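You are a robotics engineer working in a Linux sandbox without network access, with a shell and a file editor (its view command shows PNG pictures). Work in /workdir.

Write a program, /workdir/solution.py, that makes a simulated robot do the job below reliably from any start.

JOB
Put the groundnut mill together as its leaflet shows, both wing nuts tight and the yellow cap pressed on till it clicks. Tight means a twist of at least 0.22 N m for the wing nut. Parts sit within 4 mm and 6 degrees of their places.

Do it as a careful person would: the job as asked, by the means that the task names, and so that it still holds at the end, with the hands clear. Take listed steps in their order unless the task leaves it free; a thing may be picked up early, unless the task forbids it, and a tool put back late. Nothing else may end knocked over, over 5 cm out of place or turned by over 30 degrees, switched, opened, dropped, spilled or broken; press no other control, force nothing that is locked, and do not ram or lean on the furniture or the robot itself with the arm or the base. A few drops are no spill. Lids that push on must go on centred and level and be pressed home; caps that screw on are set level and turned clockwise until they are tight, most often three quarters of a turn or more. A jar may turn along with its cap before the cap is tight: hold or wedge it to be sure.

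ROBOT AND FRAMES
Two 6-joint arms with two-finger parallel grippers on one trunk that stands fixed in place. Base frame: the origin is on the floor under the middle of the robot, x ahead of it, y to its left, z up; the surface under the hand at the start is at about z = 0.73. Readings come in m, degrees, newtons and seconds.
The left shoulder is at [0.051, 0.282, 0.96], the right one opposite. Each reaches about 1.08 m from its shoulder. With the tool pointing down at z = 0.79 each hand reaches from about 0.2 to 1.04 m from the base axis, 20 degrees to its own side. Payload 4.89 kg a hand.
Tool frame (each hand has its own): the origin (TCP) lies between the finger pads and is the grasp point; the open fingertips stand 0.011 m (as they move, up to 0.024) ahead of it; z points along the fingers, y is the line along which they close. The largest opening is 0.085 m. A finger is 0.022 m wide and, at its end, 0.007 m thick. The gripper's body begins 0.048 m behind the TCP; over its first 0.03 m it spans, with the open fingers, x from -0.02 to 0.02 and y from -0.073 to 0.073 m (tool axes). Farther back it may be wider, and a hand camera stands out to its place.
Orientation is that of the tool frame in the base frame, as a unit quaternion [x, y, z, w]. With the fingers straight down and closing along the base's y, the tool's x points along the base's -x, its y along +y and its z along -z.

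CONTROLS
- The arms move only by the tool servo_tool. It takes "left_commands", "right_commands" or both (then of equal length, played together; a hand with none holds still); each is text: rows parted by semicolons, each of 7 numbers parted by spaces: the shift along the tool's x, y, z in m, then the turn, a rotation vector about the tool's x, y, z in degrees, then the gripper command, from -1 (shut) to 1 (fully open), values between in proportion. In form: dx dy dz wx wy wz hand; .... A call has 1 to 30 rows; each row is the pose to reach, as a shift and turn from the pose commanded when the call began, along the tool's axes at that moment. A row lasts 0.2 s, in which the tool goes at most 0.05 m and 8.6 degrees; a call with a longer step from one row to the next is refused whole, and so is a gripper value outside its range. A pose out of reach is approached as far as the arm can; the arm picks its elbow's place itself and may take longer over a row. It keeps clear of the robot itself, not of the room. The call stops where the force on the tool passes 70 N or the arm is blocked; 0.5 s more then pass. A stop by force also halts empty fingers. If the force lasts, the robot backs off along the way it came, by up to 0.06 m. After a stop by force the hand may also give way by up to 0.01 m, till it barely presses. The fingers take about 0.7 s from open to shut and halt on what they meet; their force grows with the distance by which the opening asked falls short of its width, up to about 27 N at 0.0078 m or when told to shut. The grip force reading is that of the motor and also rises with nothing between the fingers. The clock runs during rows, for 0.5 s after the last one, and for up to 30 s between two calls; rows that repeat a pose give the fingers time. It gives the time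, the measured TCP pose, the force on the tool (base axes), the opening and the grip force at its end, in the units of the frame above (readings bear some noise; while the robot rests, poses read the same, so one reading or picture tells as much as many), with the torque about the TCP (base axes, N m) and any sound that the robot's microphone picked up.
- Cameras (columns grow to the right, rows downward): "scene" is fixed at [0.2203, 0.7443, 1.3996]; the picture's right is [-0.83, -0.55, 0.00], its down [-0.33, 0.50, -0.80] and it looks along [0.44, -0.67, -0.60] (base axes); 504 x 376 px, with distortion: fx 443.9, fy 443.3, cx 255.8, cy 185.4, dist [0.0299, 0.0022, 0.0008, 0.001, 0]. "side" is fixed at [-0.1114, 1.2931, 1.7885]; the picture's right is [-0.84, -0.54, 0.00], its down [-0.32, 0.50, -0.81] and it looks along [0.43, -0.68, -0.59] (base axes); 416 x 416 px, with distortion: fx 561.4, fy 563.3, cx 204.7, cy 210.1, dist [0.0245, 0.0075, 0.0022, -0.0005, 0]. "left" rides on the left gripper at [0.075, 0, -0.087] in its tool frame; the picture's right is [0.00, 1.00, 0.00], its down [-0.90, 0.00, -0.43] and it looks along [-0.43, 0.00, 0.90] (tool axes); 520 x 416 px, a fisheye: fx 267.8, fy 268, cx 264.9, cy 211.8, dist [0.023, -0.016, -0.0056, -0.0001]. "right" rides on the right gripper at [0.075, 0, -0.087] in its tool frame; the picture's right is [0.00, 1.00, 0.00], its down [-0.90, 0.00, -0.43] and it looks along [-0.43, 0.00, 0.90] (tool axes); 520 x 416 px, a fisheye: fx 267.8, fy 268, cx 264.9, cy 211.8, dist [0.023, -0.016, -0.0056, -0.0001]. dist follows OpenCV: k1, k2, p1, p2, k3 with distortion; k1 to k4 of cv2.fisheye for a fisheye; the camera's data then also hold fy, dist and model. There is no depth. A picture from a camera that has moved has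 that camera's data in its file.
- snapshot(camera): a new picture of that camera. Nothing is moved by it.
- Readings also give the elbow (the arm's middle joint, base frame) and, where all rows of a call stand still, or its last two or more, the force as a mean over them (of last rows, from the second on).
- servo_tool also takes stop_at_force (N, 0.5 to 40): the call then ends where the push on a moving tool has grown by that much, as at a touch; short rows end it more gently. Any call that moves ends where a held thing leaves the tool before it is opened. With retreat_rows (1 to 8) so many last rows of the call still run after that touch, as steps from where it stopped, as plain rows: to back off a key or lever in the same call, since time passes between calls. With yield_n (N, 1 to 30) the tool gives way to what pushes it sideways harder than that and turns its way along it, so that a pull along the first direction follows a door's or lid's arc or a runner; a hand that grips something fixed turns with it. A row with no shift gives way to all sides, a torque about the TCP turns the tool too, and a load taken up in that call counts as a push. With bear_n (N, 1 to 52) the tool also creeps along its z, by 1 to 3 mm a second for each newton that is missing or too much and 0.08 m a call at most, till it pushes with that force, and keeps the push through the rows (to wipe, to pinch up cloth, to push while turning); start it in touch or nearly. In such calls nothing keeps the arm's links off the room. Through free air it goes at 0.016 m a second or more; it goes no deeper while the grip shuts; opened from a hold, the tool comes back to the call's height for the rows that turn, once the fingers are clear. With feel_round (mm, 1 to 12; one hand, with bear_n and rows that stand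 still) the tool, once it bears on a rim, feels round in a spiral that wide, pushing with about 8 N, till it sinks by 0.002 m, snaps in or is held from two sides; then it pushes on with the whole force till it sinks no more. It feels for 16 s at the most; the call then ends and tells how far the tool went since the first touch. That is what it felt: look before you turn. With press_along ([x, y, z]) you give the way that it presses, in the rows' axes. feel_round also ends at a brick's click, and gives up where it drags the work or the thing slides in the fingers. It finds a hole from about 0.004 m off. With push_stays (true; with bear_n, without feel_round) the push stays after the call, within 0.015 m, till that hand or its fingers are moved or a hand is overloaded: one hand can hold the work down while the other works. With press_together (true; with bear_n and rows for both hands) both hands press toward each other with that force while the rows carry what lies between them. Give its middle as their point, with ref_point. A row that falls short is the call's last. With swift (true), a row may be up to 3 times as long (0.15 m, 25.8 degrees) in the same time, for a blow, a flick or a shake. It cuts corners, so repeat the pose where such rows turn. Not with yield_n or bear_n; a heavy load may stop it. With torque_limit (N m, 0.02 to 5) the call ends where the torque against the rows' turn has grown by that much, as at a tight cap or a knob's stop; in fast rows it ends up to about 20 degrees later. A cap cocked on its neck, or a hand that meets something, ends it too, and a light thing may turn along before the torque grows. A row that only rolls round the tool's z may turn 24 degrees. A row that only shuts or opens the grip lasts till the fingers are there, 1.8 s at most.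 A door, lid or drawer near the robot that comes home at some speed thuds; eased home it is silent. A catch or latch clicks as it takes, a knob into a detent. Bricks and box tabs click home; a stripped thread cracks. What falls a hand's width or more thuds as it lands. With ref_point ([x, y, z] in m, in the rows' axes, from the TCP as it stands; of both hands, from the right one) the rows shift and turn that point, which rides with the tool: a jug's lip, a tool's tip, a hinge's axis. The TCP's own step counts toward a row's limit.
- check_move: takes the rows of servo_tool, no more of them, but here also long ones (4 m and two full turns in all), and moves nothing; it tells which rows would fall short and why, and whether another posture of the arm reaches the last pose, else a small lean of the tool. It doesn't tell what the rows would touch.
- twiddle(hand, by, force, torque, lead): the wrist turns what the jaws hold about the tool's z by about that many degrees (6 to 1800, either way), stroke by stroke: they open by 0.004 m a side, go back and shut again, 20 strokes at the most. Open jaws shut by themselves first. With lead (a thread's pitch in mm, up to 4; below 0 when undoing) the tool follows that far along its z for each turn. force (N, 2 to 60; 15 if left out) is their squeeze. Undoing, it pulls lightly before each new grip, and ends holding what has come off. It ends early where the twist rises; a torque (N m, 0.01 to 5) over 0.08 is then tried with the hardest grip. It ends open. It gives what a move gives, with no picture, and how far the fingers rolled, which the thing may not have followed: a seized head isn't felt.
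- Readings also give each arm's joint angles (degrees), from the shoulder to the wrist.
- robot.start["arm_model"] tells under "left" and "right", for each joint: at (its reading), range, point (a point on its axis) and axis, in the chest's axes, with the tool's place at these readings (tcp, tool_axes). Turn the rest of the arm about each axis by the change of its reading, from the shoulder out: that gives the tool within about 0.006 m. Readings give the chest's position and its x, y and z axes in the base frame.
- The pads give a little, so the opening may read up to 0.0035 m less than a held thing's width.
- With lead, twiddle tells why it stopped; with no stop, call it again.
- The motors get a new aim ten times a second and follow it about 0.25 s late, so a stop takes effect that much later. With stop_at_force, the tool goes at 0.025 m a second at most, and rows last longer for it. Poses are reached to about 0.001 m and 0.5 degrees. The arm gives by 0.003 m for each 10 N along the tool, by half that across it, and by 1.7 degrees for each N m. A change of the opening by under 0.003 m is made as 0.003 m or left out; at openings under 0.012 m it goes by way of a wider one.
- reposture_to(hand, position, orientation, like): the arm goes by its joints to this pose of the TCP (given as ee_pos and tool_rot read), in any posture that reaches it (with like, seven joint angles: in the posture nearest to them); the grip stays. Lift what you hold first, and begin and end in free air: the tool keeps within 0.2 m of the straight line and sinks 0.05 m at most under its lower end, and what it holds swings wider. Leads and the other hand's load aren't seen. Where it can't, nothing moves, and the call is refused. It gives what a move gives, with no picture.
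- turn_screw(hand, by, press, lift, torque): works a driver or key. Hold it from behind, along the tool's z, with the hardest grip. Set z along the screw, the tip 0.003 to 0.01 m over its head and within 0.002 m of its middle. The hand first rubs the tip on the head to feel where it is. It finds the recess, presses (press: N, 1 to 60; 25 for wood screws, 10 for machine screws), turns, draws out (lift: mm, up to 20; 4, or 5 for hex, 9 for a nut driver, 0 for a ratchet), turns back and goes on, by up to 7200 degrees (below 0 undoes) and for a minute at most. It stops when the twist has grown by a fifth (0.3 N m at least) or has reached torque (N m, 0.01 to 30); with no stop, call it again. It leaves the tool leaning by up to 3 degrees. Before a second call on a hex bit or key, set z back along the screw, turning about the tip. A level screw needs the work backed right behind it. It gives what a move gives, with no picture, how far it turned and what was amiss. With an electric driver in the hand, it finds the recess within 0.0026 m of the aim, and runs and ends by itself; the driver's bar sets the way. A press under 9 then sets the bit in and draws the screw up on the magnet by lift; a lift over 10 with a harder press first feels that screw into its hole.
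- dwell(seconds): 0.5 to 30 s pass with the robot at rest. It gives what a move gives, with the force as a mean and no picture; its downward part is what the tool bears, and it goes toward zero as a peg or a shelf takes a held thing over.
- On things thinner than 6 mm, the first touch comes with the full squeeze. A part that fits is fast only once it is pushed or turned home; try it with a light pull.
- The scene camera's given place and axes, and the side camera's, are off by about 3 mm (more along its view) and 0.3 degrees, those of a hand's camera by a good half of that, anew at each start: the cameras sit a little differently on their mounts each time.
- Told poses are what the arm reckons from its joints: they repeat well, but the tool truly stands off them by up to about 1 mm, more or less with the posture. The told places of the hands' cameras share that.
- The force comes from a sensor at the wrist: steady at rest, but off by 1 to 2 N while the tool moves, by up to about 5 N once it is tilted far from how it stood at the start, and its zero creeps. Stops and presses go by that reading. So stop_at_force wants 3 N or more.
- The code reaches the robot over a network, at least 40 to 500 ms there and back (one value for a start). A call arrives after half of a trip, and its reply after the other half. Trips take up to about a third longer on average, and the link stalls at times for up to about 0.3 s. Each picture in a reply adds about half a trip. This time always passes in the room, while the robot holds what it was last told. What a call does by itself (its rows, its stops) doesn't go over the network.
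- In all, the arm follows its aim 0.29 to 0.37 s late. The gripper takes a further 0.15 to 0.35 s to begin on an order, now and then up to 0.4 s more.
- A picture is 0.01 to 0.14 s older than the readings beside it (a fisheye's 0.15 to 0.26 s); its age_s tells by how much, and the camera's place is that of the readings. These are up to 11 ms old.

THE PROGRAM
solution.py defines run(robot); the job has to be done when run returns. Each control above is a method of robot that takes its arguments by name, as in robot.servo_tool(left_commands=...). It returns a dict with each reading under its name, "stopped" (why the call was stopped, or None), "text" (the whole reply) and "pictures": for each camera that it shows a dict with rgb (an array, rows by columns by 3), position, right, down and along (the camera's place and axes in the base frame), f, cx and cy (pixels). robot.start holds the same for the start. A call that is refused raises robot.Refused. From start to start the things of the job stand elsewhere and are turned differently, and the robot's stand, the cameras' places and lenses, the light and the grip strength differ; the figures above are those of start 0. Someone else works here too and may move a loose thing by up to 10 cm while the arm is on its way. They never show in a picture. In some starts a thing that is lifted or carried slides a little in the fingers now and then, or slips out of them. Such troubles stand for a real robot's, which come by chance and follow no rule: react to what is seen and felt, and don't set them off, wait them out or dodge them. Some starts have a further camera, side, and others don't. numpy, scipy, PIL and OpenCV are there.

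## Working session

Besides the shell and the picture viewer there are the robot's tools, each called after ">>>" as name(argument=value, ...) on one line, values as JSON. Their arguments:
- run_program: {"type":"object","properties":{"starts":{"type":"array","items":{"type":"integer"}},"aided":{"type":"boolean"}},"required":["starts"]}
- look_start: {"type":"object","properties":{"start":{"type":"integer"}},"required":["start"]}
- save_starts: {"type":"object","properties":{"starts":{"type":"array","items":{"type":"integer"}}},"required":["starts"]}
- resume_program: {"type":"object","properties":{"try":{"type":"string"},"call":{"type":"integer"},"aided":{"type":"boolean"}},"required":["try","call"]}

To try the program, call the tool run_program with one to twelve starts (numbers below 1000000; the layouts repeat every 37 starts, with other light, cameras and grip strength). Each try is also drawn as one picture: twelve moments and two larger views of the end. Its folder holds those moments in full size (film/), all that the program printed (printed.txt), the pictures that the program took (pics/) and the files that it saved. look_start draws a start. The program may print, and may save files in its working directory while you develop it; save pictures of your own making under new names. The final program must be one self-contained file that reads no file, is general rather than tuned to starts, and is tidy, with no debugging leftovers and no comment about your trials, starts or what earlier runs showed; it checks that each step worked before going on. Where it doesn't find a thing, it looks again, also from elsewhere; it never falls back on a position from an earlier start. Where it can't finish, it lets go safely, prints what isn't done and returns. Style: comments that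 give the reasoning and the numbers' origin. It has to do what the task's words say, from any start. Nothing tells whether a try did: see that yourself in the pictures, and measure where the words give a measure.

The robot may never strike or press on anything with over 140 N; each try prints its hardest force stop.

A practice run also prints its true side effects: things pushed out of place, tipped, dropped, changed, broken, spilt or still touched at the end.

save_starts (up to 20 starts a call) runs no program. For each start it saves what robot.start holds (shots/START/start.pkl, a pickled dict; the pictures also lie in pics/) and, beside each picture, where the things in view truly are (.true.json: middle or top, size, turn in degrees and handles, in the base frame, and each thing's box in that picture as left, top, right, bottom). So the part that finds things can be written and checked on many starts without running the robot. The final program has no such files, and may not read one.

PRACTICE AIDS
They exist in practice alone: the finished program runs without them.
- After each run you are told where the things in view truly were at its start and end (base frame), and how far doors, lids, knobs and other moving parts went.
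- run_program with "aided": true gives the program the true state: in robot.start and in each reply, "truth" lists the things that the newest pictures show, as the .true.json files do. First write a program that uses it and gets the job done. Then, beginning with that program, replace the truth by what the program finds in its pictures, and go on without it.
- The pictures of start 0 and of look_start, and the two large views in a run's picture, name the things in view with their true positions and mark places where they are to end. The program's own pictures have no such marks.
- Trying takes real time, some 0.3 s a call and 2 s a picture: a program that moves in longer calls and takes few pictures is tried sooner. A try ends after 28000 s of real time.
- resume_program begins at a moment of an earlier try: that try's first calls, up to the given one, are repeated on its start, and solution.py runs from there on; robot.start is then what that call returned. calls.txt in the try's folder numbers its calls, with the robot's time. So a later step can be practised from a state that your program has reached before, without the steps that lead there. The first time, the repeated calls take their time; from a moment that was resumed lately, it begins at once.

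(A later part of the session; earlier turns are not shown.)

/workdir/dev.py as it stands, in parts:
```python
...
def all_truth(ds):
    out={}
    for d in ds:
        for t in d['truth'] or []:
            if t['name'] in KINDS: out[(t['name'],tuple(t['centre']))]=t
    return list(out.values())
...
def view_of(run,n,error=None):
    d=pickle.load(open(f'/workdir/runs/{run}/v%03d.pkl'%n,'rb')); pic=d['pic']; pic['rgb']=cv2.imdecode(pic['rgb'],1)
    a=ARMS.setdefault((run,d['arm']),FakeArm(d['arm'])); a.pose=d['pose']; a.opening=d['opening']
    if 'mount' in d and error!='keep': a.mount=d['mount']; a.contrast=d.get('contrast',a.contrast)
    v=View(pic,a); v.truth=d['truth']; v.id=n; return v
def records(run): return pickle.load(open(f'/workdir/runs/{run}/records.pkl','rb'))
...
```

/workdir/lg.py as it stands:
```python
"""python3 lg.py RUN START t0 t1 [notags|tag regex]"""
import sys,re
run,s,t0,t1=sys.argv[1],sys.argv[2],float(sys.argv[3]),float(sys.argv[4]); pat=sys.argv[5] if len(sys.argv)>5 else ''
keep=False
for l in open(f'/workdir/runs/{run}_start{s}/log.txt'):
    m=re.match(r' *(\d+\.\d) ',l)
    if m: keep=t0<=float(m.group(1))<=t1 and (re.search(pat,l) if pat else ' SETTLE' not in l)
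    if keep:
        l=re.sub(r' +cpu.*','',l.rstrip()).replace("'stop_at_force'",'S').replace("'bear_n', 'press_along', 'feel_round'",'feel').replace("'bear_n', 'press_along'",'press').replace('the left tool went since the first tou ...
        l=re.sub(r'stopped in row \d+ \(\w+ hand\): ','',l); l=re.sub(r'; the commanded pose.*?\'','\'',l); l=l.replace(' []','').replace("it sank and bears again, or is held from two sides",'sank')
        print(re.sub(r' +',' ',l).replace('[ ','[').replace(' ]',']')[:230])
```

```bash
cd /workdir; cat src/h_plan.py; cat dev.py off.py
```

```text
# ---------------------------------------------------------------------------------- grips and seats

EVERY_WAY = range(0, 360, 15)
PITCHES, FINE_PITCHES = (0, 15, -15, 30, -30, 45, -45), range(-45, 46, 3)

# How a standing part is taken. height: of the pads' lowest corner over the part's foot. yaws: at 0 the fingers
# close along the part's y. gap: room beside each open finger. aside: the grip's distance from the upright axis at x.
Hold = collections.namedtuple('Hold', 'height width yaws gap aside pitches x', defaults=(EVERY_WAY, 0.006, 0.0, None, 0.0))
HOLDS = {
    PAN: Hold(0.015, 0.047, gap=0.0055),  # too wide for the hand: by its inner tube
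    BUSH: Hold(0.027, 0.031),
    SPINDLE: Hold(0.153, 0.013, range(30, 360, 60), gap=0.007),  # on two flats
    BURR: Hold(0.0025, 0.0575),
    WORM: Hold(0.024, 0.024),
    SPACER: Hold(0.046, 0.018),
    PLATE: Hold(0.002, 0.071, (0, 15, -15, 30, -30, 180, 165, -165, 150, -150)),
    HOPPER: Hold(0.047, 0.004, gap=0.007, aside=0.043, pitches=(30, -30, 38, -38, 45, -45)),  # too wide: by its rim
    BRIDGE: Hold(0.002, 0.032, (0, 180)),
    NUT: Hold(0.0035, 0.0164, (0, 180), gap=0.007),  # its wings stand out at both sides of the pads
    CRANK: Hold(0.009, 0.0256, (90, -90)),  # closing across its arm, the pads would let it swing down
    CAP: Hold(0.003, 0.0223),
}
# Good for moving a part, but not for putting it in its seat: the nut by its wing tips, the crank by its knob, a bar by an eye.
ROUGH_HOLDS = {NUT: [Hold(height, 0.039, (90, -90)) for height in (0.008, 0.0135)],  # the higher one clears the base
               CRANK: [Hold(0.028, 0.021, (60, 90, 120, -60, -90, -120), x=0.0855)],
               **dict.fromkeys((PLATE, BRIDGE), [Hold(0.002, 0.0256, (0, 30, -30, 180, 150, -150), x=x) for x in POSTS])}

# Where a part that has toppled is taken: points on it, the width there, and whether the fingers have to close along its x.
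TOPPLED = {
    BUSH: ([(0, 0, 0.030)], 0.031, False),
    SPINDLE: ([(0, 0, 0.082), (0, 0, 0.092), (0, 0, 0.104)], 0.014, False),  # round its centre of mass, or it swings down
    WORM: ([(0, 0, 0.022)], 0.024, False),
    SPACER: ([(0, 0, 0.034), (0, 0, 0.048)], 0.018, False),
    HOPPER: ([(0, 0, 0.004)], 0.033, False),
    NUT: ([(0, 0, 0.012)], 0.039, True),
    CRANK: ([(0.0855, 0, 0.035)], 0.021, True),
    CAP: ([(0, 0, 0.009)], 0.0223, False),
}

# The leaflet's order. x: along the base. z: of the part's foot over the table.
# entries: the heights of its foot at which it has to find a post, a hole or a hexagon on the way down.
Seat = collections.namedtuple('Seat', 'kind x z entries')
POST_TOP, SPINDLE_TOP, SMALL_HEX, BIG_HEX = 0.187, 0.2225, 0.212, 0.194
THREAD = 0.0075  # how far over the bridge a wing nut comes to rest on its thread
SEATS = [Seat(BUSH, 0, 0.019, (0.044,)),
         Seat(PAN, 0, 0.014, (0.055, 0.044)),
         Seat(SPINDLE, 0, 0.021, (0.055,)),
         Seat(BURR, 0, 0.061, (SPINDLE_TOP, BIG_HEX)),
         Seat(WORM, 0, 0.076, (SPINDLE_TOP, BIG_HEX)),
         *[Seat(SPACER, x, 0.014, (POST_TOP,)) for x in POSTS],
         Seat(PLATE, 0, 0.078, (SPINDLE_TOP, POST_TOP)),
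         Seat(HOPPER, 0, 0.081, (SPINDLE_TOP, 0.116, 0.090)),
         *[Seat(SPACER, x, 0.090, (POST_TOP,)) for x in POSTS],
         Seat(BRIDGE, 0, 0.155, (SPINDLE_TOP, BIG_HEX, POST_TOP)),
         *[Seat(NUT, x, 0.167 + THREAD, (POST_TOP,)) for x in POSTS],
         Seat(CRANK, 0, 0.194, (SPINDLE_TOP, SMALL_HEX)),
         Seat(CAP, 0, 0.216, (SPINDLE_TOP,))]
BARS, ON_HEXAGON = (PLATE, BRIDGE), (BURR, WORM, CRANK)

# pose: of the TCP. held: the part, with its pose in the tool frame. hover: how far over the pose the hand takes its last look.
Grip = collections.namedtuple('Grip', 'cost arm pose held width opening hover')
# goal: the pose of the part, which the fingers let go of when it is still rise above that.
Plan = collections.namedtuple('Plan', 'cost grip goal rise')


def grip_pose(point, yaw, pitch, width, aside=0.0):
    """The TCP with the pads' lowest corner at the point's height, and most of the pads over the point."""
    sine, cosine = np.sin(np.radians(abs(pitch))), np.cos(np.radians(pitch))
    front = shift(np.sign(pitch) * PAD * (cosine - 1 + abs(pitch) / 45), aside, PAD * sine)
    return shift(*point) @ turn(UP, yaw) @ front @ turn(Y, -pitch) @ DOWN @ shift(z=-fingertip(width))


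def swung(point, degrees, axis=UP):
    """The turn about an axis through a point, as when fingers that close askew turn a part straight."""
    return shift(*point) @ turn(unit(axis), degrees) @ inverse(shift(*point))


def is_upright(part):
    return part.pose[2, 2] > 0.97


def is_upside_down(part):
    return part.pose[2, 2] < -0.97


def grip_poses(part, rough=True, pitches=PITCHES):
    """Yields the TCP's pose, the part's pose once it is gripped, the width and the gap of each way to take a part."""
    kind = part.kind
    if is_upright(part) or kind is HOPPER and not is_standing(part):
        for hold in [HOLDS[kind], *ROUGH_HOLDS.get(kind, []) * rough]:
            for yaw, pitch, aside in itertools.product(hold.yaws, hold.pitches or pitches, {hold.aside, -hold.aside}):
                yield part.pose @ grip_pose((hold.x, 0, hold.height), yaw, pitch, hold.width, aside), part.pose, hold.width, hold.gap
        # Fingers that close askew on a wing nut turn it straight.
        for askew, yaw, pitch in itertools.product((20, -20, 40, -40) * (rough and kind is NUT), (0, 180), pitches):
            pose, hold = part.pose @ turn(UP, askew), HOLDS[NUT]
            yield pose @ grip_pose((0, 0, hold.height), yaw, pitch, hold.width), pose, hold.width, hold.gap + abs(askew) / 10000
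    elif kind in TOPPLED and (rough or kind not in (NUT, CRANK, CAP)):
        points, width, along_x = TOPPLED[kind]
        floor = max(TABLE, part.skin[:, 2].min())
        rolls = kind in (BUSH, WORM, SPACER, CAP) and not is_standing(part)
        # A spacer goes on either end up; the spindle is taken to face the fingers with two flats.
        poses = {SPACER: [part.pose, end_for_end(part)], SPINDLE: [part.pose @ turn(UP, heading(part.pose[2]) + 30)]}
        for pose in poses.get(kind, [part.pose]):
            first = heading(pose[:3, 0]) + 90 if along_x else heading(pose[:3, 2])
            yaws = EVERY_WAY if is_standing(part) and not along_x else (first, first + 180)
            for (x, y, z), yaw, pitch in itertools.product(apply(pose, points), yaws, (*pitches, 38, -38, 55, -55)):
                point = x, y, max(z - 0.010, floor + 0.002)
                tool = grip_pose(point, yaw, pitch, width)
                # With the camera under the hand, the righted spindle would hide its own foot from it.
                if rough or kind is not SPINDLE or tool[2, 0] > 0:
                    yield tool, pose, width, 0.007
                for swing in (swung(point, 30), swung(point, -30)) * (rough and rolls):
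                    yield swing @ tool, swing @ pose, width, 0.016
        for yaw, pitch in itertools.product((90, -90) * (rough and rolls), pitches):
            by_its_ends = grip_pose(part.middle - 0.006 * UP, heading(part.pose[:3, 2]) + yaw, pitch, kind.height)
            yield by_its_ends, part.pose, kind.height, 0.007


def end_grip_poses(part):
    """Like grip_poses, for a spacer or worm that has rolled in between other things: many tries near its two ends."""
    if part.kind in (SPACER, WORM) and not is_standing(part):
        width, tries = TOPPLED[part.kind][1], np.random.default_rng(0).uniform(-1, 1, (400, 4)) * (0.003, 0.003, 30, 25)
        for pose, yaw, (along, aside, askew, pitch) in itertools.product((part.pose, end_for_end(part)), (0, 180), tries):
            point = *apply(pose, (part.kind.height - 0.004 + along) * UP)[:2], TABLE + 0.004
            move = shift(*aside * np.cross(pose[:3, 2], UP)) @ swung(point, askew)
            yield move @ grip_pose(point, heading(pose[:3, 2]) + yaw, pitch, width), move @ pose, width, 0.007


def strain(arm, pose, relief):
    """A cost for the arm's posture: tilted or nearly stretched, it is less exact. None if it is out of reach or in the way."""
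    spare = arm.spare(pose)
    if spare < 0 or relief.lift(arm.limbs(pose), SNUG) > 0:
        return None
    return (180 - lean(pose)) / 15 + max(0, 1 - spare / 0.03) + max(0, abs(arm.posture(pose)[2]) - 120) / 100


def crowding(points, relief):
    """A cost for how near things are to the points; None if they touch."""
    return next((cost for margin, cost in ((ROOMY, 0.0), (SNUG, 0.8), (TIGHT, 2.5)) if relief.lift(points, margin) < -0.0005), None)


def find_grips(arms, part, relief, poses):
    """Those of the ways to take a part that an arm can come down to among the things in the relief."""
    own, grips = Relief(part.skin), []
    for pose, part_pose, width, gap in poses:
        opening = min(round(width + 2 * gap, 3), OPEN)
        points = apply(pose, hand_points(opening))
        crowded = crowding(points, relief)
        if crowded is None or own.lift(points, TIGHT / 2) > 0:
            continue
        crowded += 20 * (1 - abs(part_pose[:3, 2] @ part.pose[:3, 2]))  # a part that is turned straight may push something
        hover = np.clip(own.lift(points, ROOMY) + 0.02, 0.035, 0.07)
        highest = raised(pose, max(hover, relief.lift(points, ROOMY) + 0.012))
        for arm in arms:
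            cost = strain(arm, pose, relief)
            if cost is not None and arm.spare(highest) >= 0:
                grips.append(Grip(cost + crowded, arm, pose, Part(part.kind, inverse(pose) @ part_pose), width, opening, hover))
    return grips


def burdens(part, other):
    """Whether a part stands or leans on another one."""
    points = part.skin
    under = other.distance(points[:, None] * (1, 1, 0) + np.outer(TABLE + np.arange(0.003, 0.04, 0.006), UP)) < 0.001
    return other is not part and bool((under & (points[:, 2:] > TABLE + np.arange(0.003, 0.04, 0.006))).any()) and \
        part.middle[2] > other.middle[2]


def first_with_a_way(plans, relief, above):
    """The cheapest plan for which there is a way from the grip to above the goal."""
    for plan in sorted(plans, key=lambda p: p.cost)[:25]:
        grip = plan.grip
        if grip.arm.route(grip.pose, raised(plan.goal, above) @ inverse(grip.held.pose), relief, carried(grip.width, grip.held), low=True):
            return plan
    return None


def plan_seating(grips, seat, goals, relief):
    """The best of the grips, and of the goals (the seat at each of its turns), for putting a part in its seat.

    Where the hand would meet the spindle or a post it lets go early, once the part is 20 mm past its last entry,
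    and the part slides the rest of the way.
    """
    most_rise, above = max(0.0, seat.entries[-1] - 0.02 - seat.z), seat.entries[0] + 0.008 - seat.z
    judged, plans = {}, []

    def judge(grip, pose):
        points = apply(pose, hand_points(grip.opening))
        rise, roomy = (max(0.0, relief.lift(points, margin) + 0.0008) for margin in (TIGHT, SNUG))
        if rise > most_rise + 0.0015 or grip.arm.spare(raised(pose, above)) < 0:
            return None, 0
        rise += 0.003 * (rise > 0.0015)
        cost = strain(grip.arm, raised(pose, rise), relief)
        unseen = relief.lift(apply(raised(pose, above), SIGHT), SNUG) > 0
        return cost if cost is None else cost + (roomy > rise + 0.002) + 3 * unseen + 10 * rise + 600 * max(0, rise - 0.066), rise

    for grip, goal in itertools.product(grips, goals):
        pose = goal @ inverse(grip.held.pose)
        key = grip.arm.name, grip.opening, *np.round(pose[:3].ravel(), 3)
        if key not in judged:
            judged[key] = judge(grip, pose)
        cost, rise = judged[key]
        if cost is not None:
            rolled = abs(grip.arm.posture(pose)[2] - grip.arm.posture(grip.pose)[2])
            # A bar that is gripped askew cocks both ways when a post's tip swings it, and then does not find the post.
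            askew = grip.held.pose[1, 0] ** 2 * (seat.kind in BARS)
            # From below, the camera sees too little of the hopper's spout to place it.
            from_below = seat.kind is HOPPER and pose[2, 0] < 0
            plans.append(Plan(grip.cost + cost + rolled / 400 + 14 * askew + 2.5 * from_below, grip, goal, rise))
    return first_with_a_way(plans, relief, above)


def can_tip(grip):
    """Whether the hand leans enough to turn a part by a right angle; it can lean by 63 degrees the other way."""
    return lean(grip.pose) < 153


def stances(part, grip):
    """Yields the turns at which a gripped part may be put down, each with the way in which it then lies (0 if it stands).

    A toppled part is turned upright about the line between the pads, or as far as the wrist allows. Or it is laid down
    again, its top toward the robot, so that a hand that leans outward can take it. The spindle cannot stand at all.
    """
    pose = grip.pose @ grip.held.pose
    pose[:3, 3] = 0
    axis = grip.pose[:3, 1] if is_standing(part) else unit(np.cross(pose[:3, 2], UP))
    turns = {min(lean(pose), most) for most in (180, 105, 90)} if part.kind is not SPINDLE else ()
    if is_upside_down(part):
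        turns = (90, -90, 105, -105) if can_tip(grip) else (0,)
    yield from ((turn(UP, yaw) @ turn(axis, righted) @ pose, 0) for righted in turns for yaw in range(0, 360, 45))
    if not is_standing(part):
        yield from ((turn(UP, way - heading(pose[:3, 2])) @ pose, way) for way in (125, 150, 210, 235))


def plan_dragging(grips, part, relief, area):
    """The best plan for sliding a bar over the table, away from what lies against it."""
    def overlap(points):
        return (relief.height(points, 0) > points[:, 2] + 0.001).sum()

    def can_follow(grip, step):
        poses = [shift(*share * step) @ grip.pose for share in (0.33, 0.67, 1)]
        return all(None not in (strain(grip.arm, pose, relief), crowding(apply(pose, hand_points(grip.opening)), relief)) for pose in poses)

    plans, skin, grips = [], part.skin, sorted(grips, key=lambda g: g.cost)
    for way, distance in itertools.product(range(0, 360, 15), (0.03, 0.06)):
        step = distance * turn(UP, way)[:3, 0]
        crowded = crowding(skin + step + 0.001 * UP, relief)
        if crowded is not None and all(overlap(skin + share * step) <= overlap(skin) for share in np.arange(0.1, 1, 0.1)):
            grip = next((grip for grip in grips if can_follow(grip, step)), None)
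            outside = area.find_simplex((part.middle + step)[:2]) < 0
            if grip:
                plans.append(Plan(grip.cost + 2 * crowded + 10 * distance + 3 * outside, grip, shift(*step) @ part.pose, 0.0))
    return min(plans, key=lambda plan: plan.cost, default=None)


def plan_staging(grips, part, relief, reserved, area):
    """The best plan for putting a part on a free spot in the area, well within reach.

    reserved is the relief with all that the spot has to keep clear of.
    """
    kind, spots = part.kind, grid((0.45, -0.3, TABLE), (0.9, 0.55, TABLE), 0.015).reshape(-1, 3)
    spots = spots[length((spots - part.middle)[:, :2]) > 0.03 * is_standing(part)]
    free = reserved.CELL * ndimage.distance_transform_edt(reserved.height_map(TIGHT) < TABLE + 0.001)
    wanted = length(kind.high[:2] - kind.low[:2]) / 2 + 0.04

    @functools.cache
    def best_spots(arm, way):
        """A lying part needs room along its length, and beyond its top for the leaning hand."""
        along = np.linspace(-kind.height / 2, max(kind.height / 2, 0.06), 9) if way else [0]
        covered = [spots + step * turn(UP, way)[:3, 0] for step in along]
        room = np.min([free[reserved.cells(points)] for points in covered], axis=0)
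        inside = np.flatnonzero(np.all([area.find_simplex(points[:, :2]) >= 0 for points in covered], axis=0))
        far = np.maximum(length((spots - arm.shoulder)[:, :2]) - 0.78, 0)
        costs = 60 * np.maximum(wanted - room, 0) + 40 * far + 2 * length(spots - part.middle)
        return [(costs[k], spots[k]) for k in inside[np.argsort(costs[inside])[:40:10]]]

    plans = []
    for grip in sorted(grips, key=lambda g: (is_upside_down(part) and not can_tip(g), g.cost))[:80]:
        arm, body = grip.arm, carried(grip.opening, grip.held)
        for turned, way in stances(part, grip):
            # Fingertips that reach past a small part have to let it fall the last few millimetres.
            rest = rested(kind, turned)
            fall = max(0, TABLE - apply(rest @ inverse(grip.held.pose), body)[:, 2].min())
            for spot_cost, spot in best_spots(arm, way) * int(fall < 0.008):
                goal = shift(*spot[:2]) @ rest
                tool = raised(goal, fall) @ inverse(grip.held.pose)
                cost = strain(arm, tool, relief)
                crowded = None if cost is None else crowding(apply(raised(tool, 0.001), body), reserved)
                if crowded is not None:
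                    cost += spot_cost + crowded + 500 * fall + lean(goal) / 8 + abs(arm.posture(tool)[2] - arm.posture(grip.pose)[2]) / 400
                    plans.append(Plan(grip.cost + cost, grip, goal, 0.0))
        # A toppled part is best stood upright at once, which takes one of the dearer, leaning grips.
        if len(plans) > (150 if is_upright(part) else 1000):
            break
    return first_with_a_way(plans, relief, 0.02)
import sys,pickle,glob,time,json
def source(upto='x'):
    return ''.join(open(f).read() for f in sorted(glob.glob('/workdir/src/*.py')) if f.split('/')[-1][0]<=upto)
def note(*a,**k): pass
exec(compile(source(),'solution','exec'))
from cam import save,tile,load
np.set_printoptions(precision=4,suppress=True,linewidth=200)
KINDS={'mill base':BASE,'paste pan':PAN,'spindle bush':BUSH,'mill spindle':SPINDLE,'grinding burr':BURR,'feed worm':WORM,'post spacer':SPACER,'grinding plate':PLATE,'mill hopper':HOPPER,'mill bridge':BRIDGE,'wing nut':NUT,'mill crank':CRANK,'spindle cap':CAP}
def true_pose(t):
    k=KINDS[t['name']]; mid=(k.low+k.high)/2
    T=shift(*t['centre'])@turn(UP,t['yaw'])
    if t['tilt']>5: return T@turn(Y,t['tilt'])@shift(*-mid)
    T=T@shift(*-mid); T[2,3]=t['foot_top_z'][0]
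    return T
def all_truth(ds):
    out={}
    for d in ds:
        for t in d['truth'] or []:
            if t['name'] in KINDS: out[(t['name'],tuple(t['centre']))]=t
    return list(out.values())
class FakeArm:
    def __init__(s,name):
        s.name=name; s.wood=np.array([165,125,108.]); s.opening=0.085; s.contrast=1.0; s.mount_error=np.eye(4)
        s.mount=np.eye(4); a=unit(np.array([-0.4305,0,0.9026])); s.mount[:3,:3]=np.c_[Y,np.cross(a,Y),a]; s.mount[:3,3]=[0.0751,0,-0.0877]
def survey_data(start,run='023'):
    ds=[load(f'{run}_start{start}/'[:-1]+'','s%02d'%k) if 0 else pickle.load(open(f'/workdir/runs/{run}_start{start}/s%02d.pkl'%k,'rb')) for k in range(16)]
    arms=[FakeArm('left'),FakeArm('right')]
    views=[]
    for k,d in enumerate(ds):
        a=arms[k//8]; a.pose=shift(*d['p']); a.pose[:3,:3]=Rotation.from_quat(d['q']).as_matrix(); views.append(View(d['pic'],a))
    return views,all_truth(ds),arms
STARTS=[1,2,3,5,6,8,15,16,18,25,29,36]
def draw(parts,view,focus=None,size=400,gamma=1,others=()):
    pts=[]
    for p in parts:
        e=Edges(p,[view],others); 
        if len(e.points): pts.append(view.project(e.points))
    if not pts: return np.zeros((size,size,3),np.uint8)
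    uv=np.vstack(pts); c=(uv.min(0)+uv.max(0))/2; half=max((uv.max(0)-uv.min(0)).max()/2+6,12)
    s=size/(2*half); M=np.array([[s,0,size/2-s*c[0]],[0,s,size/2-s*c[1]]])
    im=cv2.warpAffine(view.rgb,M,(size,size),flags=cv2.INTER_CUBIC); im=(255*(im.clip(0,255)/255)**gamma).astype(np.uint8)
    for u in uv@M[:,:2].T+M[:,2]: cv2.circle(im,tuple(np.round(u).astype(int)),1,(0,255,0),-1)
    return np.ascontiguousarray(im[::-1,::-1])
ARMS={}
def view_of(run,n,error=None):
    d=pickle.load(open(f'/workdir/runs/{run}/v%03d.pkl'%n,'rb')); pic=d['pic']; pic['rgb']=cv2.imdecode(pic['rgb'],1)
    a=ARMS.setdefault((run,d['arm']),FakeArm(d['arm'])); a.pose=d['pose']; a.opening=d['opening']
    if 'mount' in d and error!='keep': a.mount=d['mount']; a.contrast=d.get('contrast',a.contrast)
    v=View(pic,a); v.truth=d['truth']; v.id=n; return v
def records(run): return pickle.load(open(f'/workdir/runs/{run}/records.pkl','rb'))
BYNAME={k.name:k for k in [*KINDS.values(),HOLDER]}
def parts_of(l): return [Part(BYNAME[n],T) for n,T in l or []]
NAMES={k.name:n for n,k in KINDS.items()}
def truth_of(part,views):
    c=[t for v in views for t in v.truth if t['name']==NAMES.get(part.kind.name)]
    return min(c,key=lambda t:length(part.middle-t['centre'])) if c else None
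def calibrate_run(run):
    V=[view_of(run,n,'keep') for n in range(1,21)]
    for name in ('left','right'): calibrate([v for v in V if v.arm.name==name])
"""offline Job from a checkpoint"""
from dev import *
def job_at(run,call):
    S=pickle.load(open(f'/workdir/runs/{run}/states.pkl','rb'))[call]
    arms,parts={n:Arm.__new__(Arm) for n in('left','right')},{}
    def thaw(o):
        if isinstance(o,tuple) and o and isinstance(o[0],str):
            if o[0]=='#kind': return BYNAME[o[1]]
            if o[0]=='#arm': return arms[o[1]]
            p=parts.setdefault(o[1],Part(BYNAME[o[2]],o[3])); p.studied=o[4]; return p
        return type(o)(thaw(x) for x in o) if isinstance(o,(list,set)) else o
    for d in S['arms']: vars(arms[d['name']]).update({k:thaw(v) for k,v in d.items()})
    job=Job.__new__(Job); vars(job).update({k:thaw(v) for k,v in S['job'].items()}); return job
def staging(job,part,keep=()):
    return plan_staging(job.grips(part,rough=True),part,job.relief(part),job.relief(part,also=[*keep,*job.future_mill()]),job.area)
def say(p):
    if not p: return 'none'
    g=p.grip; T=p.goal@inverse(g.held.pose)
    return '%s cost %.1f/%.1f tilt %.0f->%.0f roll %.0f->%.0f w %.3f goal %s lean %.0f'%(g.arm.name,g.cost,p.cost,180-lean(g.pose),180-lean(T),g.arm.posture(g.pose)[2],g.arm.posture(T)[2],g.width,Part(g.held.kind,p.goal).middle,lean(p.goal))
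def top_map(job,name='a',extra=()):
    r=job.relief(); h=r.tops[0][260:800,260:980]; im=cv2.applyColorMap((np.sqrt(np.clip((h-TABLE)/0.25,0,1))*255).astype(np.uint8),cv2.COLORMAP_TURBO)[...,::-1].copy()
    for a,b in job.area.convex_hull: cv2.line(im,*[tuple(int(v) for v in ((job.area.points[k]-r.CORNER)/r.CELL-260)[::-1]) for k in(a,b)],(255,255,255),1)
    for pts in extra:
        x,y=r.cells(pts); im[np.clip(x-260,0,539),np.clip(y-260,0,719)]=255
    save(name,np.ascontiguousarray(im[::-1,::-1]))
def first_job(run):
    job=job_at(run,0); sv=[r for r in records(run) if r['tag']=='survey'][0]
    V=[view_of(run,n,'keep') for n in sv['views']]
    for name in ('left','right'): calibrate([v for v in V if v.arm.name==name])
    job.surveys=1; job.take_stock(V); job.active=job.arms[1]; return job
def zoom_map(job,centre,name='a',extra=(),half=0.1):
    r=job.relief(); c=r.cells(np.array([centre])); n=int(half/r.CELL); x,y=c[0][0],c[1][0]
    h=r.tops[0][x-n:x+n,y-n:y+n]; im=cv2.applyColorMap((np.sqrt(np.clip((h-TABLE)/0.15,0,1))*255).astype(np.uint8),cv2.COLORMAP_TURBO)[...,::-1].copy()
    im=cv2.resize(im,None,fx=5,fy=5,interpolation=cv2.INTER_NEAREST)
    for pts in extra:
        for p in pts: cv2.circle(im,tuple(int(v) for v in (((p[:2]-r.CORNER)/r.CELL-(x-n,y-n))*5)[::-1]),1,(255,255,255),-1)
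    save(name,np.ascontiguousarray(im[::-1,::-1]))
```

```bash
cd /workdir; cat src/g_arm.py; cat src/y_debug.py | sed -n 1,149p
```

```text
# --------------------------------------------------------------------------------------- obstacles

TIGHT, SNUG, ROOMY = 0.003, 0.006, 0.015  # sideways margins


class Relief:
    """The height of what stands on the table, cell by cell.

    Each thing counts as a column down to the table, so a hand that is clear at some pose can also come
    and go straight from above.
    """
    CORNER, CELL, SIZE = np.array([0.0, -0.8]), 0.0015, np.array([900, 1200])

    def __init__(self, *clouds):
        points = np.vstack([np.empty((0, 3)), *clouds])
        self.tops = {0: np.full(self.SIZE, TABLE, np.float32)}
        np.maximum.at(self.tops[0], self.cells(points), points[:, 2])

    def cells(self, points):
        return tuple(np.clip(((points[:, :2] - self.CORNER) / self.CELL).astype(int), 0, self.SIZE - 1).T)

    def height_map(self, margin):
        if margin not in self.tops:
            size = 2 * round(margin / self.CELL) + 1
            self.tops[margin] = cv2.dilate(self.tops[0], cv2.getStructuringElement(cv2.MORPH_ELLIPSE, (size, size)))
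        return self.tops[margin]

    def height(self, points, margin):
        return self.height_map(margin)[self.cells(points)]

    def lift(self, points, margin):
        """How far the points have to rise to be clear; less than 0 if they are."""
        return (self.height(points, margin) - points[:, 2]).max()

    def exposure(self, points):
        """From 0 to 1, how much stands near each point that a falling part could knock over or be caught in."""
        return np.minimum((self.height(points, 2 * ROOMY) - TABLE) / 0.03, 1)


# -------------------------------------------------------------------------------------------- arms
# The links' sizes are those of robot.start['arm_model'].

UPPER_ARM, FOREARM = 0.425, 0.392
SPAN = 0.809  # shoulder to the forearm's end, with the elbow still bent by 16 degrees
SLACK = 0.004  # by which a pose on the way may lie beyond that; of the angles below it stands for 3 degrees
WRIST = 0.242  # from the TCP back to the wrist
WRIST_AHEAD, WRIST_ASIDE = 0.100, 0.134  # from the forearm's end to the wrist
MOST_ROLL = 168  # the last joint ends at 175
MOST_FOLD = 48  # of the hand toward the forearm's side; at 58 degrees they touch, and the arm swerves to get clear
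MOST_TILT = 63  # beyond this the wrist comes too near the table
WAITING = np.array((0.45, 0.5, 1.08))  # where the left hand is out of the way; the right one opposite
BRISK, STEADY, SLOW, CREEP = 0.04, 0.025, 0.005, 0.003  # per row of 0.2 s


def raised(pose, z):
    return shift(z=z) @ pose


def carried(opening, load):
    """The points of a hand and of what it holds, in the tool frame."""
    return np.vstack([hand_points(opening), *([load.skin] if load else [])])


def block(low, high):
    """Points on a block's faces, so close that the spindle's tip, widened by SNUG, cannot pass between them."""
    points = np.stack(np.meshgrid(*[np.linspace(a, b, 2 + int((b - a) / 0.0125)) for a, b in zip(low, high)]), -1).reshape(-1, 3)
    return points[((points == low) | (points == high)).any(axis=1)]


def drum(low, high, radius):
    """Like block, for a cylinder along x."""
    points = block((low, -radius, -radius), (high, radius, radius))
    points[:, 1:] *= radius / np.maximum(length(points[:, 1:]), radius)[:, None]
    return points


ANY_OPENING = np.vstack([hand_points(0.0), hand_points(OPEN)])
# Solids round the forearm's front and the two wrist links, each from its outer joint; x runs along the link.
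LINKS = block((-0.25, -0.07, -0.06), (0.047, 0.07, 0.0)), drum(-0.16, -0.03, 0.047), drum(-0.06, 0.095, 0.047)


class Arm:
    def __init__(self, robot, name):
        self.robot, self.name, self.side = robot, name, 1 if name == 'left' else -1
        self.shoulder = np.add(robot.start['chest position'], robot.start['arm_model'][name]['point'][0])
        self.wood, self.contrast = np.array([165.0, 125.0, 108.0]), 1.0  # as the hand's camera shows them
        self.asked = OPEN
        self.load = None  # the part in the fingers, its pose in the tool frame
        self.snapped = False
        self.read(robot.start)
        self.mount = inverse(self.pose) @ camera_pose(robot.start['pictures'][name])

    def read(self, reply):
        self.pose = shift(*reply[f'{self.name}_ee_pos'])
        self.pose[:3, :3] = Rotation.from_quat(reply[f'{self.name}_tool_rot']).as_matrix()
        self.opening = np.clip(reply[f'{self.name}_grip_width'], 0, OPEN)
        self.twist = np.dot(reply[f'{self.name}_moment'], self.pose[:3, 2])
        self.level_push = np.r_[reply[f'{self.name}_force'][:2], reply[f'{self.name}_moment'][2]]  # along x and y, and about z
        self.snapped |= 'heard: snap' in reply['text']

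    @property
    def held(self):
        return Part(self.load.kind, self.pose @ self.load.pose)

    @property
    def pinch(self):
        """Where the pads bear on a part, in the tool frame."""
        return (fingertip(self.opening) - 0.005) * UP

    @property
    def foot(self):
        """The height of the held part's foot over the table."""
        return self.held.pose[2, 3] - TABLE

    def look(self):
        return note_view(self, self.robot.snapshot(camera=self.name))  #dbg
        return View(self.robot.snapshot(camera=self.name)['pictures'][self.name], self)

    # What the arm can reach, and where its links are then

    def posture(self, pose):
        """The level direction of the arm's plane, the forearm's end, and the last joint's angle (anticlockwise)."""
        z = pose[:3, 2]
        out = pose[:3, 3] - WRIST * z - self.shoulder
        facing = np.arctan2(out[1], out[0]) + self.side * np.arcsin(min(1, WRIST_ASIDE / length(out[:2])))
        ahead, left = np.array([np.cos(facing), np.sin(facing), 0]), np.array([-np.sin(facing), np.cos(facing), 0])
        link = unit(np.cross(z, left))
        end = self.shoulder + out - WRIST_AHEAD * link + self.side * WRIST_ASIDE * left
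        return ahead, end, -np.degrees(np.arctan2(link @ pose[:3, 1], -link @ pose[:3, 0]))

    def spare(self, pose):
        """How much farther the arm could stretch at the pose; less than 0 if that is beyond one of its limits."""
        ahead, end, roll = self.posture(pose)
        fold = self.side * np.degrees(np.arcsin(np.cross(UP, ahead) @ pose[:3, 2]))
        degrees = min(MOST_ROLL - abs(roll), MOST_FOLD - fold, MOST_TILT - 180 + lean(pose))
        # The forearm's end keeps off the shoulder and the trunk, and the hand off the place where the other one waits.
        hand = apply(pose, [0 * UP, -WRIST * UP]) - WAITING * (1, -self.side, 1)
        limit = min(degrees * SLACK / 3, (end - self.shoulder) @ ahead - 0.18, length(end[:2]) - 0.38, *length(hand[:, :2]) - 0.22)
        return limit if limit < 0 else SPAN - length(end - self.shoulder)

    def limbs(self, pose):
        """Points on the forearm and the wrist."""
        ahead, end, _ = self.posture(pose)
        out = end - self.shoulder
        span = min(length(out), SPAN)
        rise = np.arctan2(out[2], out @ ahead) + np.arccos((UPPER_ARM ** 2 + span ** 2 - FOREARM ** 2) / (2 * UPPER_ARM * span))
        elbow = self.shoulder + UPPER_ARM * (np.cos(rise) * ahead + np.sin(rise) * UP)
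        left, wrist = np.cross(UP, ahead), apply(pose, -WRIST * UP)
        link = unit(np.cross(pose[:3, 2], left))
        frames = (end, unit(end - elbow), left), (wrist, link, left), (wrist, pose[:3, 2], link)
        return np.vstack([at + points @ (x, y, np.cross(x, y)) for points, (at, x, y) in zip(LINKS, frames)])

    def aimed(self, position, roll):
        """The pose with the fingers down at the position, rolled from the arm's plane."""
        facing = heading(self.posture(shift(*position) @ DOWN)[0])
        return shift(*position) @ turn(UP, facing + roll) @ DOWN

    def drawn_in(self, position, roll):
        """Like aimed, but nearer to the shoulder if the position is out of reach."""
        inward = unit((self.shoulder - position) * (1, 1, 0))
        poses = (self.aimed(position + way * inward, roll) for way in np.arange(0, 0.5, 0.005))
        return next((pose for pose in poses if self.spare(pose) > 0.002), self.aimed(position, roll))

    def leaned(self, pose, pivot=0.0):
        """The pose, leaning outward as little as brings it within reach (a degree gains 4 mm), or None.

        It turns about the point that lies pivot ahead of the TCP.
        """
        about, axis = shift(*apply(pose, pivot * UP)), np.cross(self.posture(pose)[0], UP)
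        poses = (about @ turn(axis, degrees) @ inverse(about) @ pose for degrees in range(25))
        return next((pose for pose in poses if self.spare(pose) >= 0), None)

    def over(self, pose, z):
        """The pose raised to the height z, or as near to it as the arm reaches."""
        poses = (raised(pose, rise) for rise in np.linspace(max(0, z - pose[2, 3]), 0, 12))
        return next((high for high in poses if self.spare(high) > -SLACK), pose)

    # Paths

    def split(self, pose):
        """Position, tilt (a level rotation vector) and yaw, the yaw counted as the last joint has to turn."""
        tilt = unit(np.cross(pose[:3, 2], UP)) * (180 - lean(pose))
        ahead, _, roll = self.posture(pose)
        about = heading(ahead) + roll
        return np.r_[pose[:3, 3], tilt, about + wrap(heading(-(turn(tilt, -1) @ pose)[:3, 0]) - about)]

    def line(self, start, goal, pace):
        """Poses after start up to goal; a row may turn by 8.6 degrees."""
        a, b = self.split(start), self.split(goal)

        def divided(rows):
            return [shift(*p[:3]) @ turn(p[3:6], 1) @ turn(UP, p[6]) @ DOWN for p in np.linspace(a, b, rows + 1)]

        turned = 4 * max(itertools.starmap(angle_between, itertools.pairwise(divided(4))))
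        return divided(1 + int(max(length((b - a)[:3]) / pace, turned / 7.8)))[1:]

    def bypasses(self, ends, relief):
        """Some places by way of which a load passes over bare table, neither near its front edge nor out of reach."""
        places = grid(ends.min(0) - 0.12 * (X + Y), ends.max(0) + 0.12 * (X + Y), 0.03)[:, :, 0].reshape(-1, 3)
        reach = max(0.8, *length((ends - self.shoulder)[:, :2]))
        places = places[(places[:, 0] > min(0.55, *ends[:, 0])) & (length((places - self.shoulder)[:, :2]) < reach)]
        exposures = [np.mean([relief.exposure(points) for points in np.linspace(places, end, 20)], axis=0) for end in ends]
        costs = sum(length((places - end)[:, :2]) * (1 + 4 * exposure) for end, exposure in zip(ends, exposures))
        return places[np.argsort(costs)[:12:3]]

    def route(self, start, goal, relief, body, low):
        """Poses from above start to above goal at which the body's points clear the relief, or None.

        An empty hand stays high. A load stays low, and goes round things rather than over them.
        """
        level = (min if low else max)(start[2, 3], goal[2, 3])

        def least_height(pose):
            return pose[2, 3] + 0.012 + max(relief.lift(apply(pose, body), ROOMY), relief.lift(self.limbs(pose), ROOMY))

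        def cleared(pose, least):
            high = self.over(raised(pose, least - pose[2, 3]), level)
            if self.spare(high) > -SLACK:
                return high
            for _ in range(3):
                high = self.leaned(raised(pose, least - pose[2, 3]))
                if high is None or least_height(high) < least + 0.002:
                    return high
                least = least_height(high)
            return None

        def by_way_of(place):
            first, second = length((ends - place)[:, :2])
            via = straight[round((len(straight) - 1) * first / (first + second))].copy()
            via[:2, 3] = place[:2]
            return self.line(start, via, STEADY) + self.line(via, goal, STEADY)

        straight, ends = self.line(start, goal, STEADY), np.array([start[:3, 3], goal[:3, 3]])
        across, inward = unit(np.cross(ends[1] - ends[0], UP)), unit((self.shoulder - ends.mean(0)) * (1, 1, 0))
        places = [*ends.mean(0) + (0.1 * across, -0.1 * across, 0.08 * inward, 0.16 * inward)]
        routes = []
        for poses in itertools.chain([straight], map(by_way_of, [*self.bypasses(ends, relief), *places] if low else places)):
            poses = [start, *poses]
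            # The arm rounds corners, so it rises a row early; and it does not dip between two obstacles.
            need = ndimage.maximum_filter1d([least_height(pose) for pose in poses], 3)
            need = np.minimum(np.maximum.accumulate(need), np.maximum.accumulate(need[::-1])[::-1])
            poses = list(map(cleared, poses, need))
            if all(pose is not None for pose in poses):
                if not low:
                    return poses
                track = np.array(poses)[:, :3, 3]
                routes.append(((track[:, 2] - level + 0.05 + 0.2 * relief.exposure(track)).sum(), poses))
        return min(routes, key=lambda r: r[0])[1] if routes else None

    # Moves

    def send(self, steps, **options):
        """Plays steps that are given in the tool frame. Returns whether one of the options ended the call."""
        command, width = 2 * self.asked / OPEN - 1, self.opening
        rows = [(*T[:3, 3], *Rotation.from_matrix(T[:3, :3]).as_rotvec(degrees=True), command) for T in steps]
        text = '; '.join(' '.join(f'{value:.5f}' for value in row) for row in rows)
        try:
            reply = self.robot.servo_tool(**{f'{self.name}_commands': text}, **options)
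        except self.robot.Refused as why:
            raise Retry(f'a move was refused ({why})')
        self.read(reply)
        note_call(self, steps, options, reply)  #dbg
        why = reply['stopped'] or ''
        if self.load and ('left the tool' in why or self.opening < 0.0015):
            kind, self.load = self.load.kind, None
            self.set_fingers(min(round(width + 0.014, 3), OPEN))  # lest they catch it again by some corner
            raise Retry(f'the {kind.name} slipped out of the fingers')
        if 'blocked' in why or 'its limit' in why:
            raise Retry(f'the {self.name} arm met something')
        return bool(why)

    def follow(self, poses, pace, **options):
        """Goes through the poses, and returns whether it stopped at a touch.

        Steps are taken from the measured pose, so each call also makes up for what the last one missed.
        """
        rows = [row for a, b in itertools.pairwise([self.pose, *poses]) for row in self.line(a, b, pace)]
        rows += rows[-1:] * 2  # the arm is 0.3 s behind its aim, and a picture another 0.2 s
        while rows:
            # A row's turn is told as a rotation vector, which is unique only below half a turn.
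            count = (np.cumsum(list(map(angle_between, [self.pose, *rows], rows[:30]))) < 175).sum()
            if self.send([inverse(self.pose) @ row for row in rows[:count]], **options):
                return True
            rows = rows[count:]
        short = length((self.pose - poses[-1])[:3, 3]) > 0.005
        if short and 'stop_at_force' not in options:  # a touch in the last rows is not always told
            raise Retry(f'the {self.name} arm fell short')
        return short

    def bring(self, poses, pace, **options):
        """Like follow, for poses of the held part."""
        return self.follow([pose @ inverse(self.load.pose) for pose in poses], pace, **options)

    def travel(self, goal, relief, opening=OPEN, **guard):
        """Up, across and down to the goal; by touch where it comes down close beside something.

        An empty hand takes on the given opening once it is up.
        """
        def go(poses, pace, **options):
            if self.follow(poses, pace, **options):
                raise Retry(f'the {self.name} hand met something')

        shape = carried(round(self.opening, 3) if self.load else opening, self.load)
        poses = self.route(self.pose, goal, relief, shape if self.load else ANY_OPENING, self.load is not None)
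        if poses is None:
            raise Retry(f'the {self.name} arm has no free way')
        if poses[0][2, 3] > self.pose[2, 3] + 0.003:
            go([self.over(self.pose, poses[0][2, 3]), poses[0]], STEADY, **guard)
        if not self.load:
            self.asked = opening
        go([*poses, self.over(goal, poses[-1][2, 3])], STEADY if self.load else BRISK, **guard)
        left = self.pose[2, 3] - goal[2, 3]
        close = np.clip(relief.lift(apply(goal, shape), SNUG) + 0.006, 0, max(0, left))
        if abs(left - close) > 0.002:
            go([raised(goal, close)], STEADY, **guard)
        if close > 0.002:
            go([goal], SLOW, stop_at_force=8)

    def settle(self, goal):
        """The joints have about 0.5 mm of slack, so the hand comes to an exact pose from the same side each time."""
        back = self.over(shift(y=0.002 * self.side) @ goal, goal[2, 3] + 0.008)
        self.follow([back, back, self.over(goal, goal[2, 3] + 0.006), goal], STEADY)

    def lift(self, height):
        top = self.over(self.pose, self.pose[2, 3] + height)
        self.send([inverse(self.pose) @ row for row in self.line(self.pose, top, 0.01)])

    def touch(self, depth, pace=CREEP, force=4):
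        """Straight down by depth; returns whether it met something on the way."""
        return self.follow([raised(self.pose, -depth)], pace, stop_at_force=force)

    def press(self, force, rows, **options):
        return self.send([np.eye(4)] * rows, bear_n=force, press_along=list(-self.pose[2, :3]), **options)

    def roll(self, degrees, pace=22, sink=0.0, **options):
        """Turns about the tool's z (clockwise, seen from above) and sinks meanwhile."""
        shares = np.linspace(0, 1, 1 + int(np.ceil(abs(degrees) / pace)))[1:]
        return self.send([shift(*-sink * s * self.pose[2, :3]) @ turn(UP, degrees * s) for s in (*shares, 1, 1)], **options)

    def swing(self, pivot, *angles):
        """Turns about the z axis of the pivot, to each of the angles in turn."""
        grip = inverse(pivot) @ self.pose
        for a, b in itertools.pairwise((0, *angles)):
            self.follow([pivot @ turn(UP, angle) @ grip for angle in np.linspace(a, b, 2 + int(abs(b - a) / 5))[1:]], STEADY)

    def set_fingers(self, opening):
        if opening != self.asked:
            self.asked = opening
            self.send([np.eye(4)] * 4)


# ---- development only
import pickle, resource, time, traceback, types
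np.set_printoptions(precision=4, suppress=True, linewidth=250)
LOG = open('log.txt', 'w')
DBG = dict(t=0.0, n=0, truth=[], records=[], calls=0)
NAMES = {'base': 'mill base', 'pan': 'paste pan', 'bush': 'spindle bush', 'spindle': 'mill spindle', 'burr': 'grinding burr', 'worm': 'feed worm',
         'spacer': 'post spacer', 'plate': 'grinding plate', 'hopper': 'mill hopper', 'bridge': 'mill bridge', 'wing nut': 'wing nut',
         'crank': 'mill crank', 'cap': 'spindle cap'}


def log(*a):
    print('%6.1f' % DBG['t'], *a, file=LOG, flush=True)


def note_call(arm, steps, options, reply):
    DBG['t'] = reply['time_s']; DBG['calls'] += 1
    extra = [l[:150] for l in reply['text'].split('\n') if not l.startswith(('left_', 'right_', 'chest', 'time_s', 'left joints', 'right joints', 'stops so far'))]
    extra = ['F' if 'as much as was asked' in e else e for e in extra]
    log('   .', DBG['calls'] + DBG['n'], arm.name[0], len(steps), arm.pose[:3, 3], 'roll %.1f tilt %.1f' % (arm.posture(arm.pose)[2], 180 - lean(arm.pose)), 'w %.4f' % arm.opening,
        'F', reply[arm.name + '_force'], 'tw %.2f' % arm.twist, list(options), extra or '')


def note_view(arm, reply):
    view = View(reply['pictures'][arm.name], arm)
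    DBG['n'] += 1
    view.id, view.truth = DBG['n'], reply.get('truth') or []
    pic = dict(reply['pictures'][arm.name]); pic['rgb'] = cv2.imencode('.png', pic['rgb'])[1]
    pickle.dump(dict(pic=pic, arm=arm.name, pose=arm.pose, opening=arm.opening, mount=arm.mount, contrast=arm.contrast, truth=view.truth), open('v%03d.pkl' % view.id, 'wb'))
    return view


def versus(part, views):
    c = [t for v in views for t in v.truth if t['name'] == NAMES.get(part.kind.name)]
    if not c:
        return ''
    t = min(c, key=lambda t: length(part.middle - t['centre']))
    yaw = ' yaw %.1f' % wrap(heading(part.pose[:3, 0]) - t['yaw'], part.kind.period) if part.kind.period else ''
    return 'ERR %s%s tilt %s/%.1f' % (((part.middle - t['centre']) * 1000).round(1), yaw, t['tilt'], lean(part.pose))


def note(tag, **k):
    part, views, msg = k.get('part'), k.get('views', []), ''
    if part is not None:
        msg += '%s %s' % (part.kind.name, part.middle)
    if 'support' in k:
        msg += ' sup %.2f' % k['support']
    if 'before' in k:
        d = part.middle - Part(part.kind, k['before']).middle
        if 'arm' in k:
            d = d @ k['arm'].pose[:3, :3]
        R = part.pose[:3, :3] @ k['before'][:3, :3].T
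        msg += ' moved %s rot %s' % ((d * 1000).round(1), (Rotation.from_matrix(R).as_rotvec(degrees=True) @ (k['arm'].pose[:3, :3] if 'arm' in k else np.eye(3))).round(1))
    if part is not None and views:
        msg += ' ' + versus(part, views)
    if tag == 'plan':
        p = k['plan']; g = p.grip; T = p.goal @ inverse(g.held.pose)
        msg += ' %s cost %.1f/%.1f tilt %.0f->%.0f roll %.0f->%.0f rise %.3f goal %s' % (g.arm.name, g.cost, p.cost, 180 - lean(g.pose), 180 - lean(T), g.arm.posture(g.pose)[2], g.arm.posture(T)[2], p.rise, p.goal[:3, 3])
    if tag == 'survey':
        DBG['survey'] = [types.SimpleNamespace(truth=v.truth) for v in views]
    if tag == 'found':
        job = k['job']
        for p in job.parts:
            msg += '\n          %s %s lean %.0f %s' % (p.kind.name, p.middle, lean(p.pose), versus(p, DBG['survey']))
        msg += '\n          hemmed ' + str([(p.kind.name, p.middle.round(3)) for p in job.hemmed_in])
        DBG['job'] = job
    for key in ('why', 'miss', 'colour', 'foot', 'through', 'turned', 'zero', 'clicked', 'top'):
        if key in k:
            msg += ' %s %s' % (key, round(k[key], 4) if isinstance(k[key], float) else k[key])
    log(tag.upper(), msg, [v.id for v in views][:4] or '', 'cpu %.0f' % time.process_time())
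    job = DBG.get('job')
    DBG['records'].append(dict(tag=tag, t=DBG['t'], views=[v.id for v in views], part=part and (part.kind.name, part.pose), before=k.get('before'), support=k.get('support'), extra={a: b for a, b in k.items() if isinstance(b, (float, str, bool))},
                               mill=job and [(p.kind.name, p.pose) for p in job.mill], loose=job and [(p.kind.name, p.pose) for p in job.loose + job.holder],
                               surfaces=job.surfaces.astype(np.float32) if tag == 'found' else None))


RESUME = None
Arm.contrast = 1.0
DEFAULTS = {}
STOP_AT = None
STATES = {}


def freeze(o):
    if isinstance(o, Kind): return ('#kind', o.name)
    if isinstance(o, Part): return ('#part', id(o), o.kind.name, o.pose.copy(), o.studied)
    if isinstance(o, Arm): return ('#arm', o.name)
    if isinstance(o, (list, set)): return type(o)(freeze(x) for x in o)
    return copy.deepcopy(o) if isinstance(o, np.random.Generator) else o


def checkpoint(job, step):
    calls = DBG['calls'] + DBG['n']
    STATES[calls] = dict(job={k: freeze(v) if k != 'first_look' else ([], []) for k, v in vars(job).items()}, step=step.__name__, dbg={k: DBG[k] for k in ('t', 'n', 'calls')},
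                         arms=[{k: freeze(v) for k, v in vars(a).items() if k != 'robot'} for a in job.arms])
    if STOP_AT is not None and job.done >= STOP_AT:
        raise GiveUp('test ends')
    if step.__name__ == 'recover' or len(job.mill) <= job.done + 1 or job.seat.kind in (NUT, CAP):
        log('STEP', calls, step.__name__, job.done, job.seat.kind.name)


def resumed(job, step):
    return getattr(job, RESUME['step']) if RESUME else step


real_init = Job.__init__


def thawing_init(job, robot):
    if not RESUME:
        return real_init(job, robot)
    kinds = {k.name: k for k in globals().values() if isinstance(k, Kind)}
    arms, parts = {n: Arm.__new__(Arm) for n in ('left', 'right')}, {}

    def thaw(o):
        if isinstance(o, tuple) and o and isinstance(o[0], str):
            if o[0] == '#kind': return kinds[o[1]]
            if o[0] == '#arm': return arms[o[1]]
            p = parts.setdefault(o[1], Part(kinds[o[2]], o[3])); p.studied = o[4]
            return p
        return type(o)(thaw(x) for x in o) if isinstance(o, (list, set)) else o
    for d in RESUME['arms']:
        vars(arms[d['name']]).update({k: thaw(v) for k, v in d.items()}, robot=robot)
    vars(job).update({k: thaw(v) for k, v in RESUME['job'].items()})
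    DBG.update(RESUME['dbg'], job=job, survey=[])
    views = []
    for d in RESUME['first'][0]:
        d['pic']['rgb'] = cv2.imdecode(d['pic']['rgb'], 1)
        views.append(View(d['pic'], arms[d['arm']]))
        views[-1].hand = Part(gripper(d['opening']), d['pose'])
    job.first_look = views, [Part(kinds[n], T) for n, T in RESUME['first'][1]]
    for k, v in DEFAULTS.items():
        vars(job).setdefault(k, v)


Job.__init__ = thawing_init
real_run = run


def run(robot):
    try:
        real_run(robot)
    except BaseException:
        log(traceback.format_exc())
        print(traceback.format_exc()[-600:])
    pickle.dump(DBG['records'], open('records.pkl', 'wb'))
    pickle.dump(STATES, open('states.pkl', 'wb'))
    log('END', resource.getrusage(0).ru_maxrss // 1024, 'MB')
```

```bash
cd /workdir; cat > t_c.py <<'E'
from off import *
run='063_start483'
R=records(run)
sv=[r for r in R if r['tag']=='survey']
print([(r['t'],r['views'][0],len(r['views'])) for r in sv])
V=[view_of(run,n) for n in sv[-1]['views']]
for t in all_truth([dict(truth=v.truth) for v in V]):
    if t['name']=='mill crank': print(t)
print({t['name'] for v in V for t in v.truth})
for v in V:
  for t in v.truth:
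    if 'leaf' in t['name'] or 'card' in t['name']: print(t); break
  else: continue
  break
E
python3 t_c.py; python3 lg.py 063 483 1440 1700 'RETRY|TOPPLED|REFIT|PLAN|crank|STEP' | cut -c1-220 | head -40
```

```text
[(94.1, 1, 24), (874.9, 81, 24), (1564.2, 123, 24), (1696.4, 149, 24), (1830.5, 175, 24), (1962.0, 201, 24), (2096.1, 227, 24), (2228.1, 253, 24), (2359.9, 279, 24)]
{'name': 'mill crank', 'centre': [0.891, 0.209, 0.774], 'size': [0.11, 0.026, 0.058], 'yaw': -174.0, 'tilt': 91, 'foot_top_z': [0.724, 0.824]}
{'grinding burr', 'feed worm', 'post spacer', 'grinding plate', 'mill base', 'paste pan', 'wing nut', 'mill hopper', 'mill bridge', 'mill crank', 'spindle bush', 'mill spindle'}
1447.2 REFIT spindle [0.6993 0.171 0.8514] sup 0.40 moved [-0.4 0.2 0.] rot [0. 0. -0.3] ERR [0.3 -0. -0.6] yaw 1.6 tilt 0/0.0 [120, 121]
1447.2 STEP 605 advance 14 crank
1447.2 PLAN crank [0.501 0.0344 0.759] left cost 0.0/0.2 tilt 0->0 roll 82->11 rise 0.000 goal [0.6993 0.171 0.924]
1457.2 REFIT crank [0.5025 0.0348 0.759] sup 0.52 moved [1.5 0.4 0.] rot [0. 0. 0.1] ERR [1.5 -0.2 0.] yaw -0.2 tilt 0/0.0 [122]
1475.2 RETRY why the crank slipped out of the fingers
1475.2 STEP 614 recover 14 crank
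1564.2 STEP 666 advance 14 crank
1564.2 RETRY why the crank is not to be seen
1564.2 STEP 666 recover 14 crank
1602.2 REFIT spindle [0.6995 0.1709 0.8514] sup 0.48 moved [0.2 -0. 0.] rot [0. 0. -0.6] ERR [0.5 -0.1 -0.6] yaw 1.0 tilt 0/0.0 [147, 148]
1602.2 SEATED crank [0.6913 0.2117 0.9549] sup 0.20 moved [-8.3 -0.9 1.9] rot [0. 0. 11.4] ERR [-199.7 2.7 180.9] yaw -84.7 tilt 91/0.0 colour 0.2178 through 0.5407 [147, 148]
1602.2 SEATED crank [0.6877 0.211 0.961] sup 0.17 moved [-11.8 -1.7 8.] rot [0.4 2.3 18.2] ERR [-203.3 2. 187.] yaw -77.9 tilt 91/2.4 colour 0.2094 through 0.5103 [147, 148]
1696.4 STEP 725 advance 14 crank
1696.4 RETRY why the crank is not to be seen
1696.4 STEP 725 recover 14 crank
```

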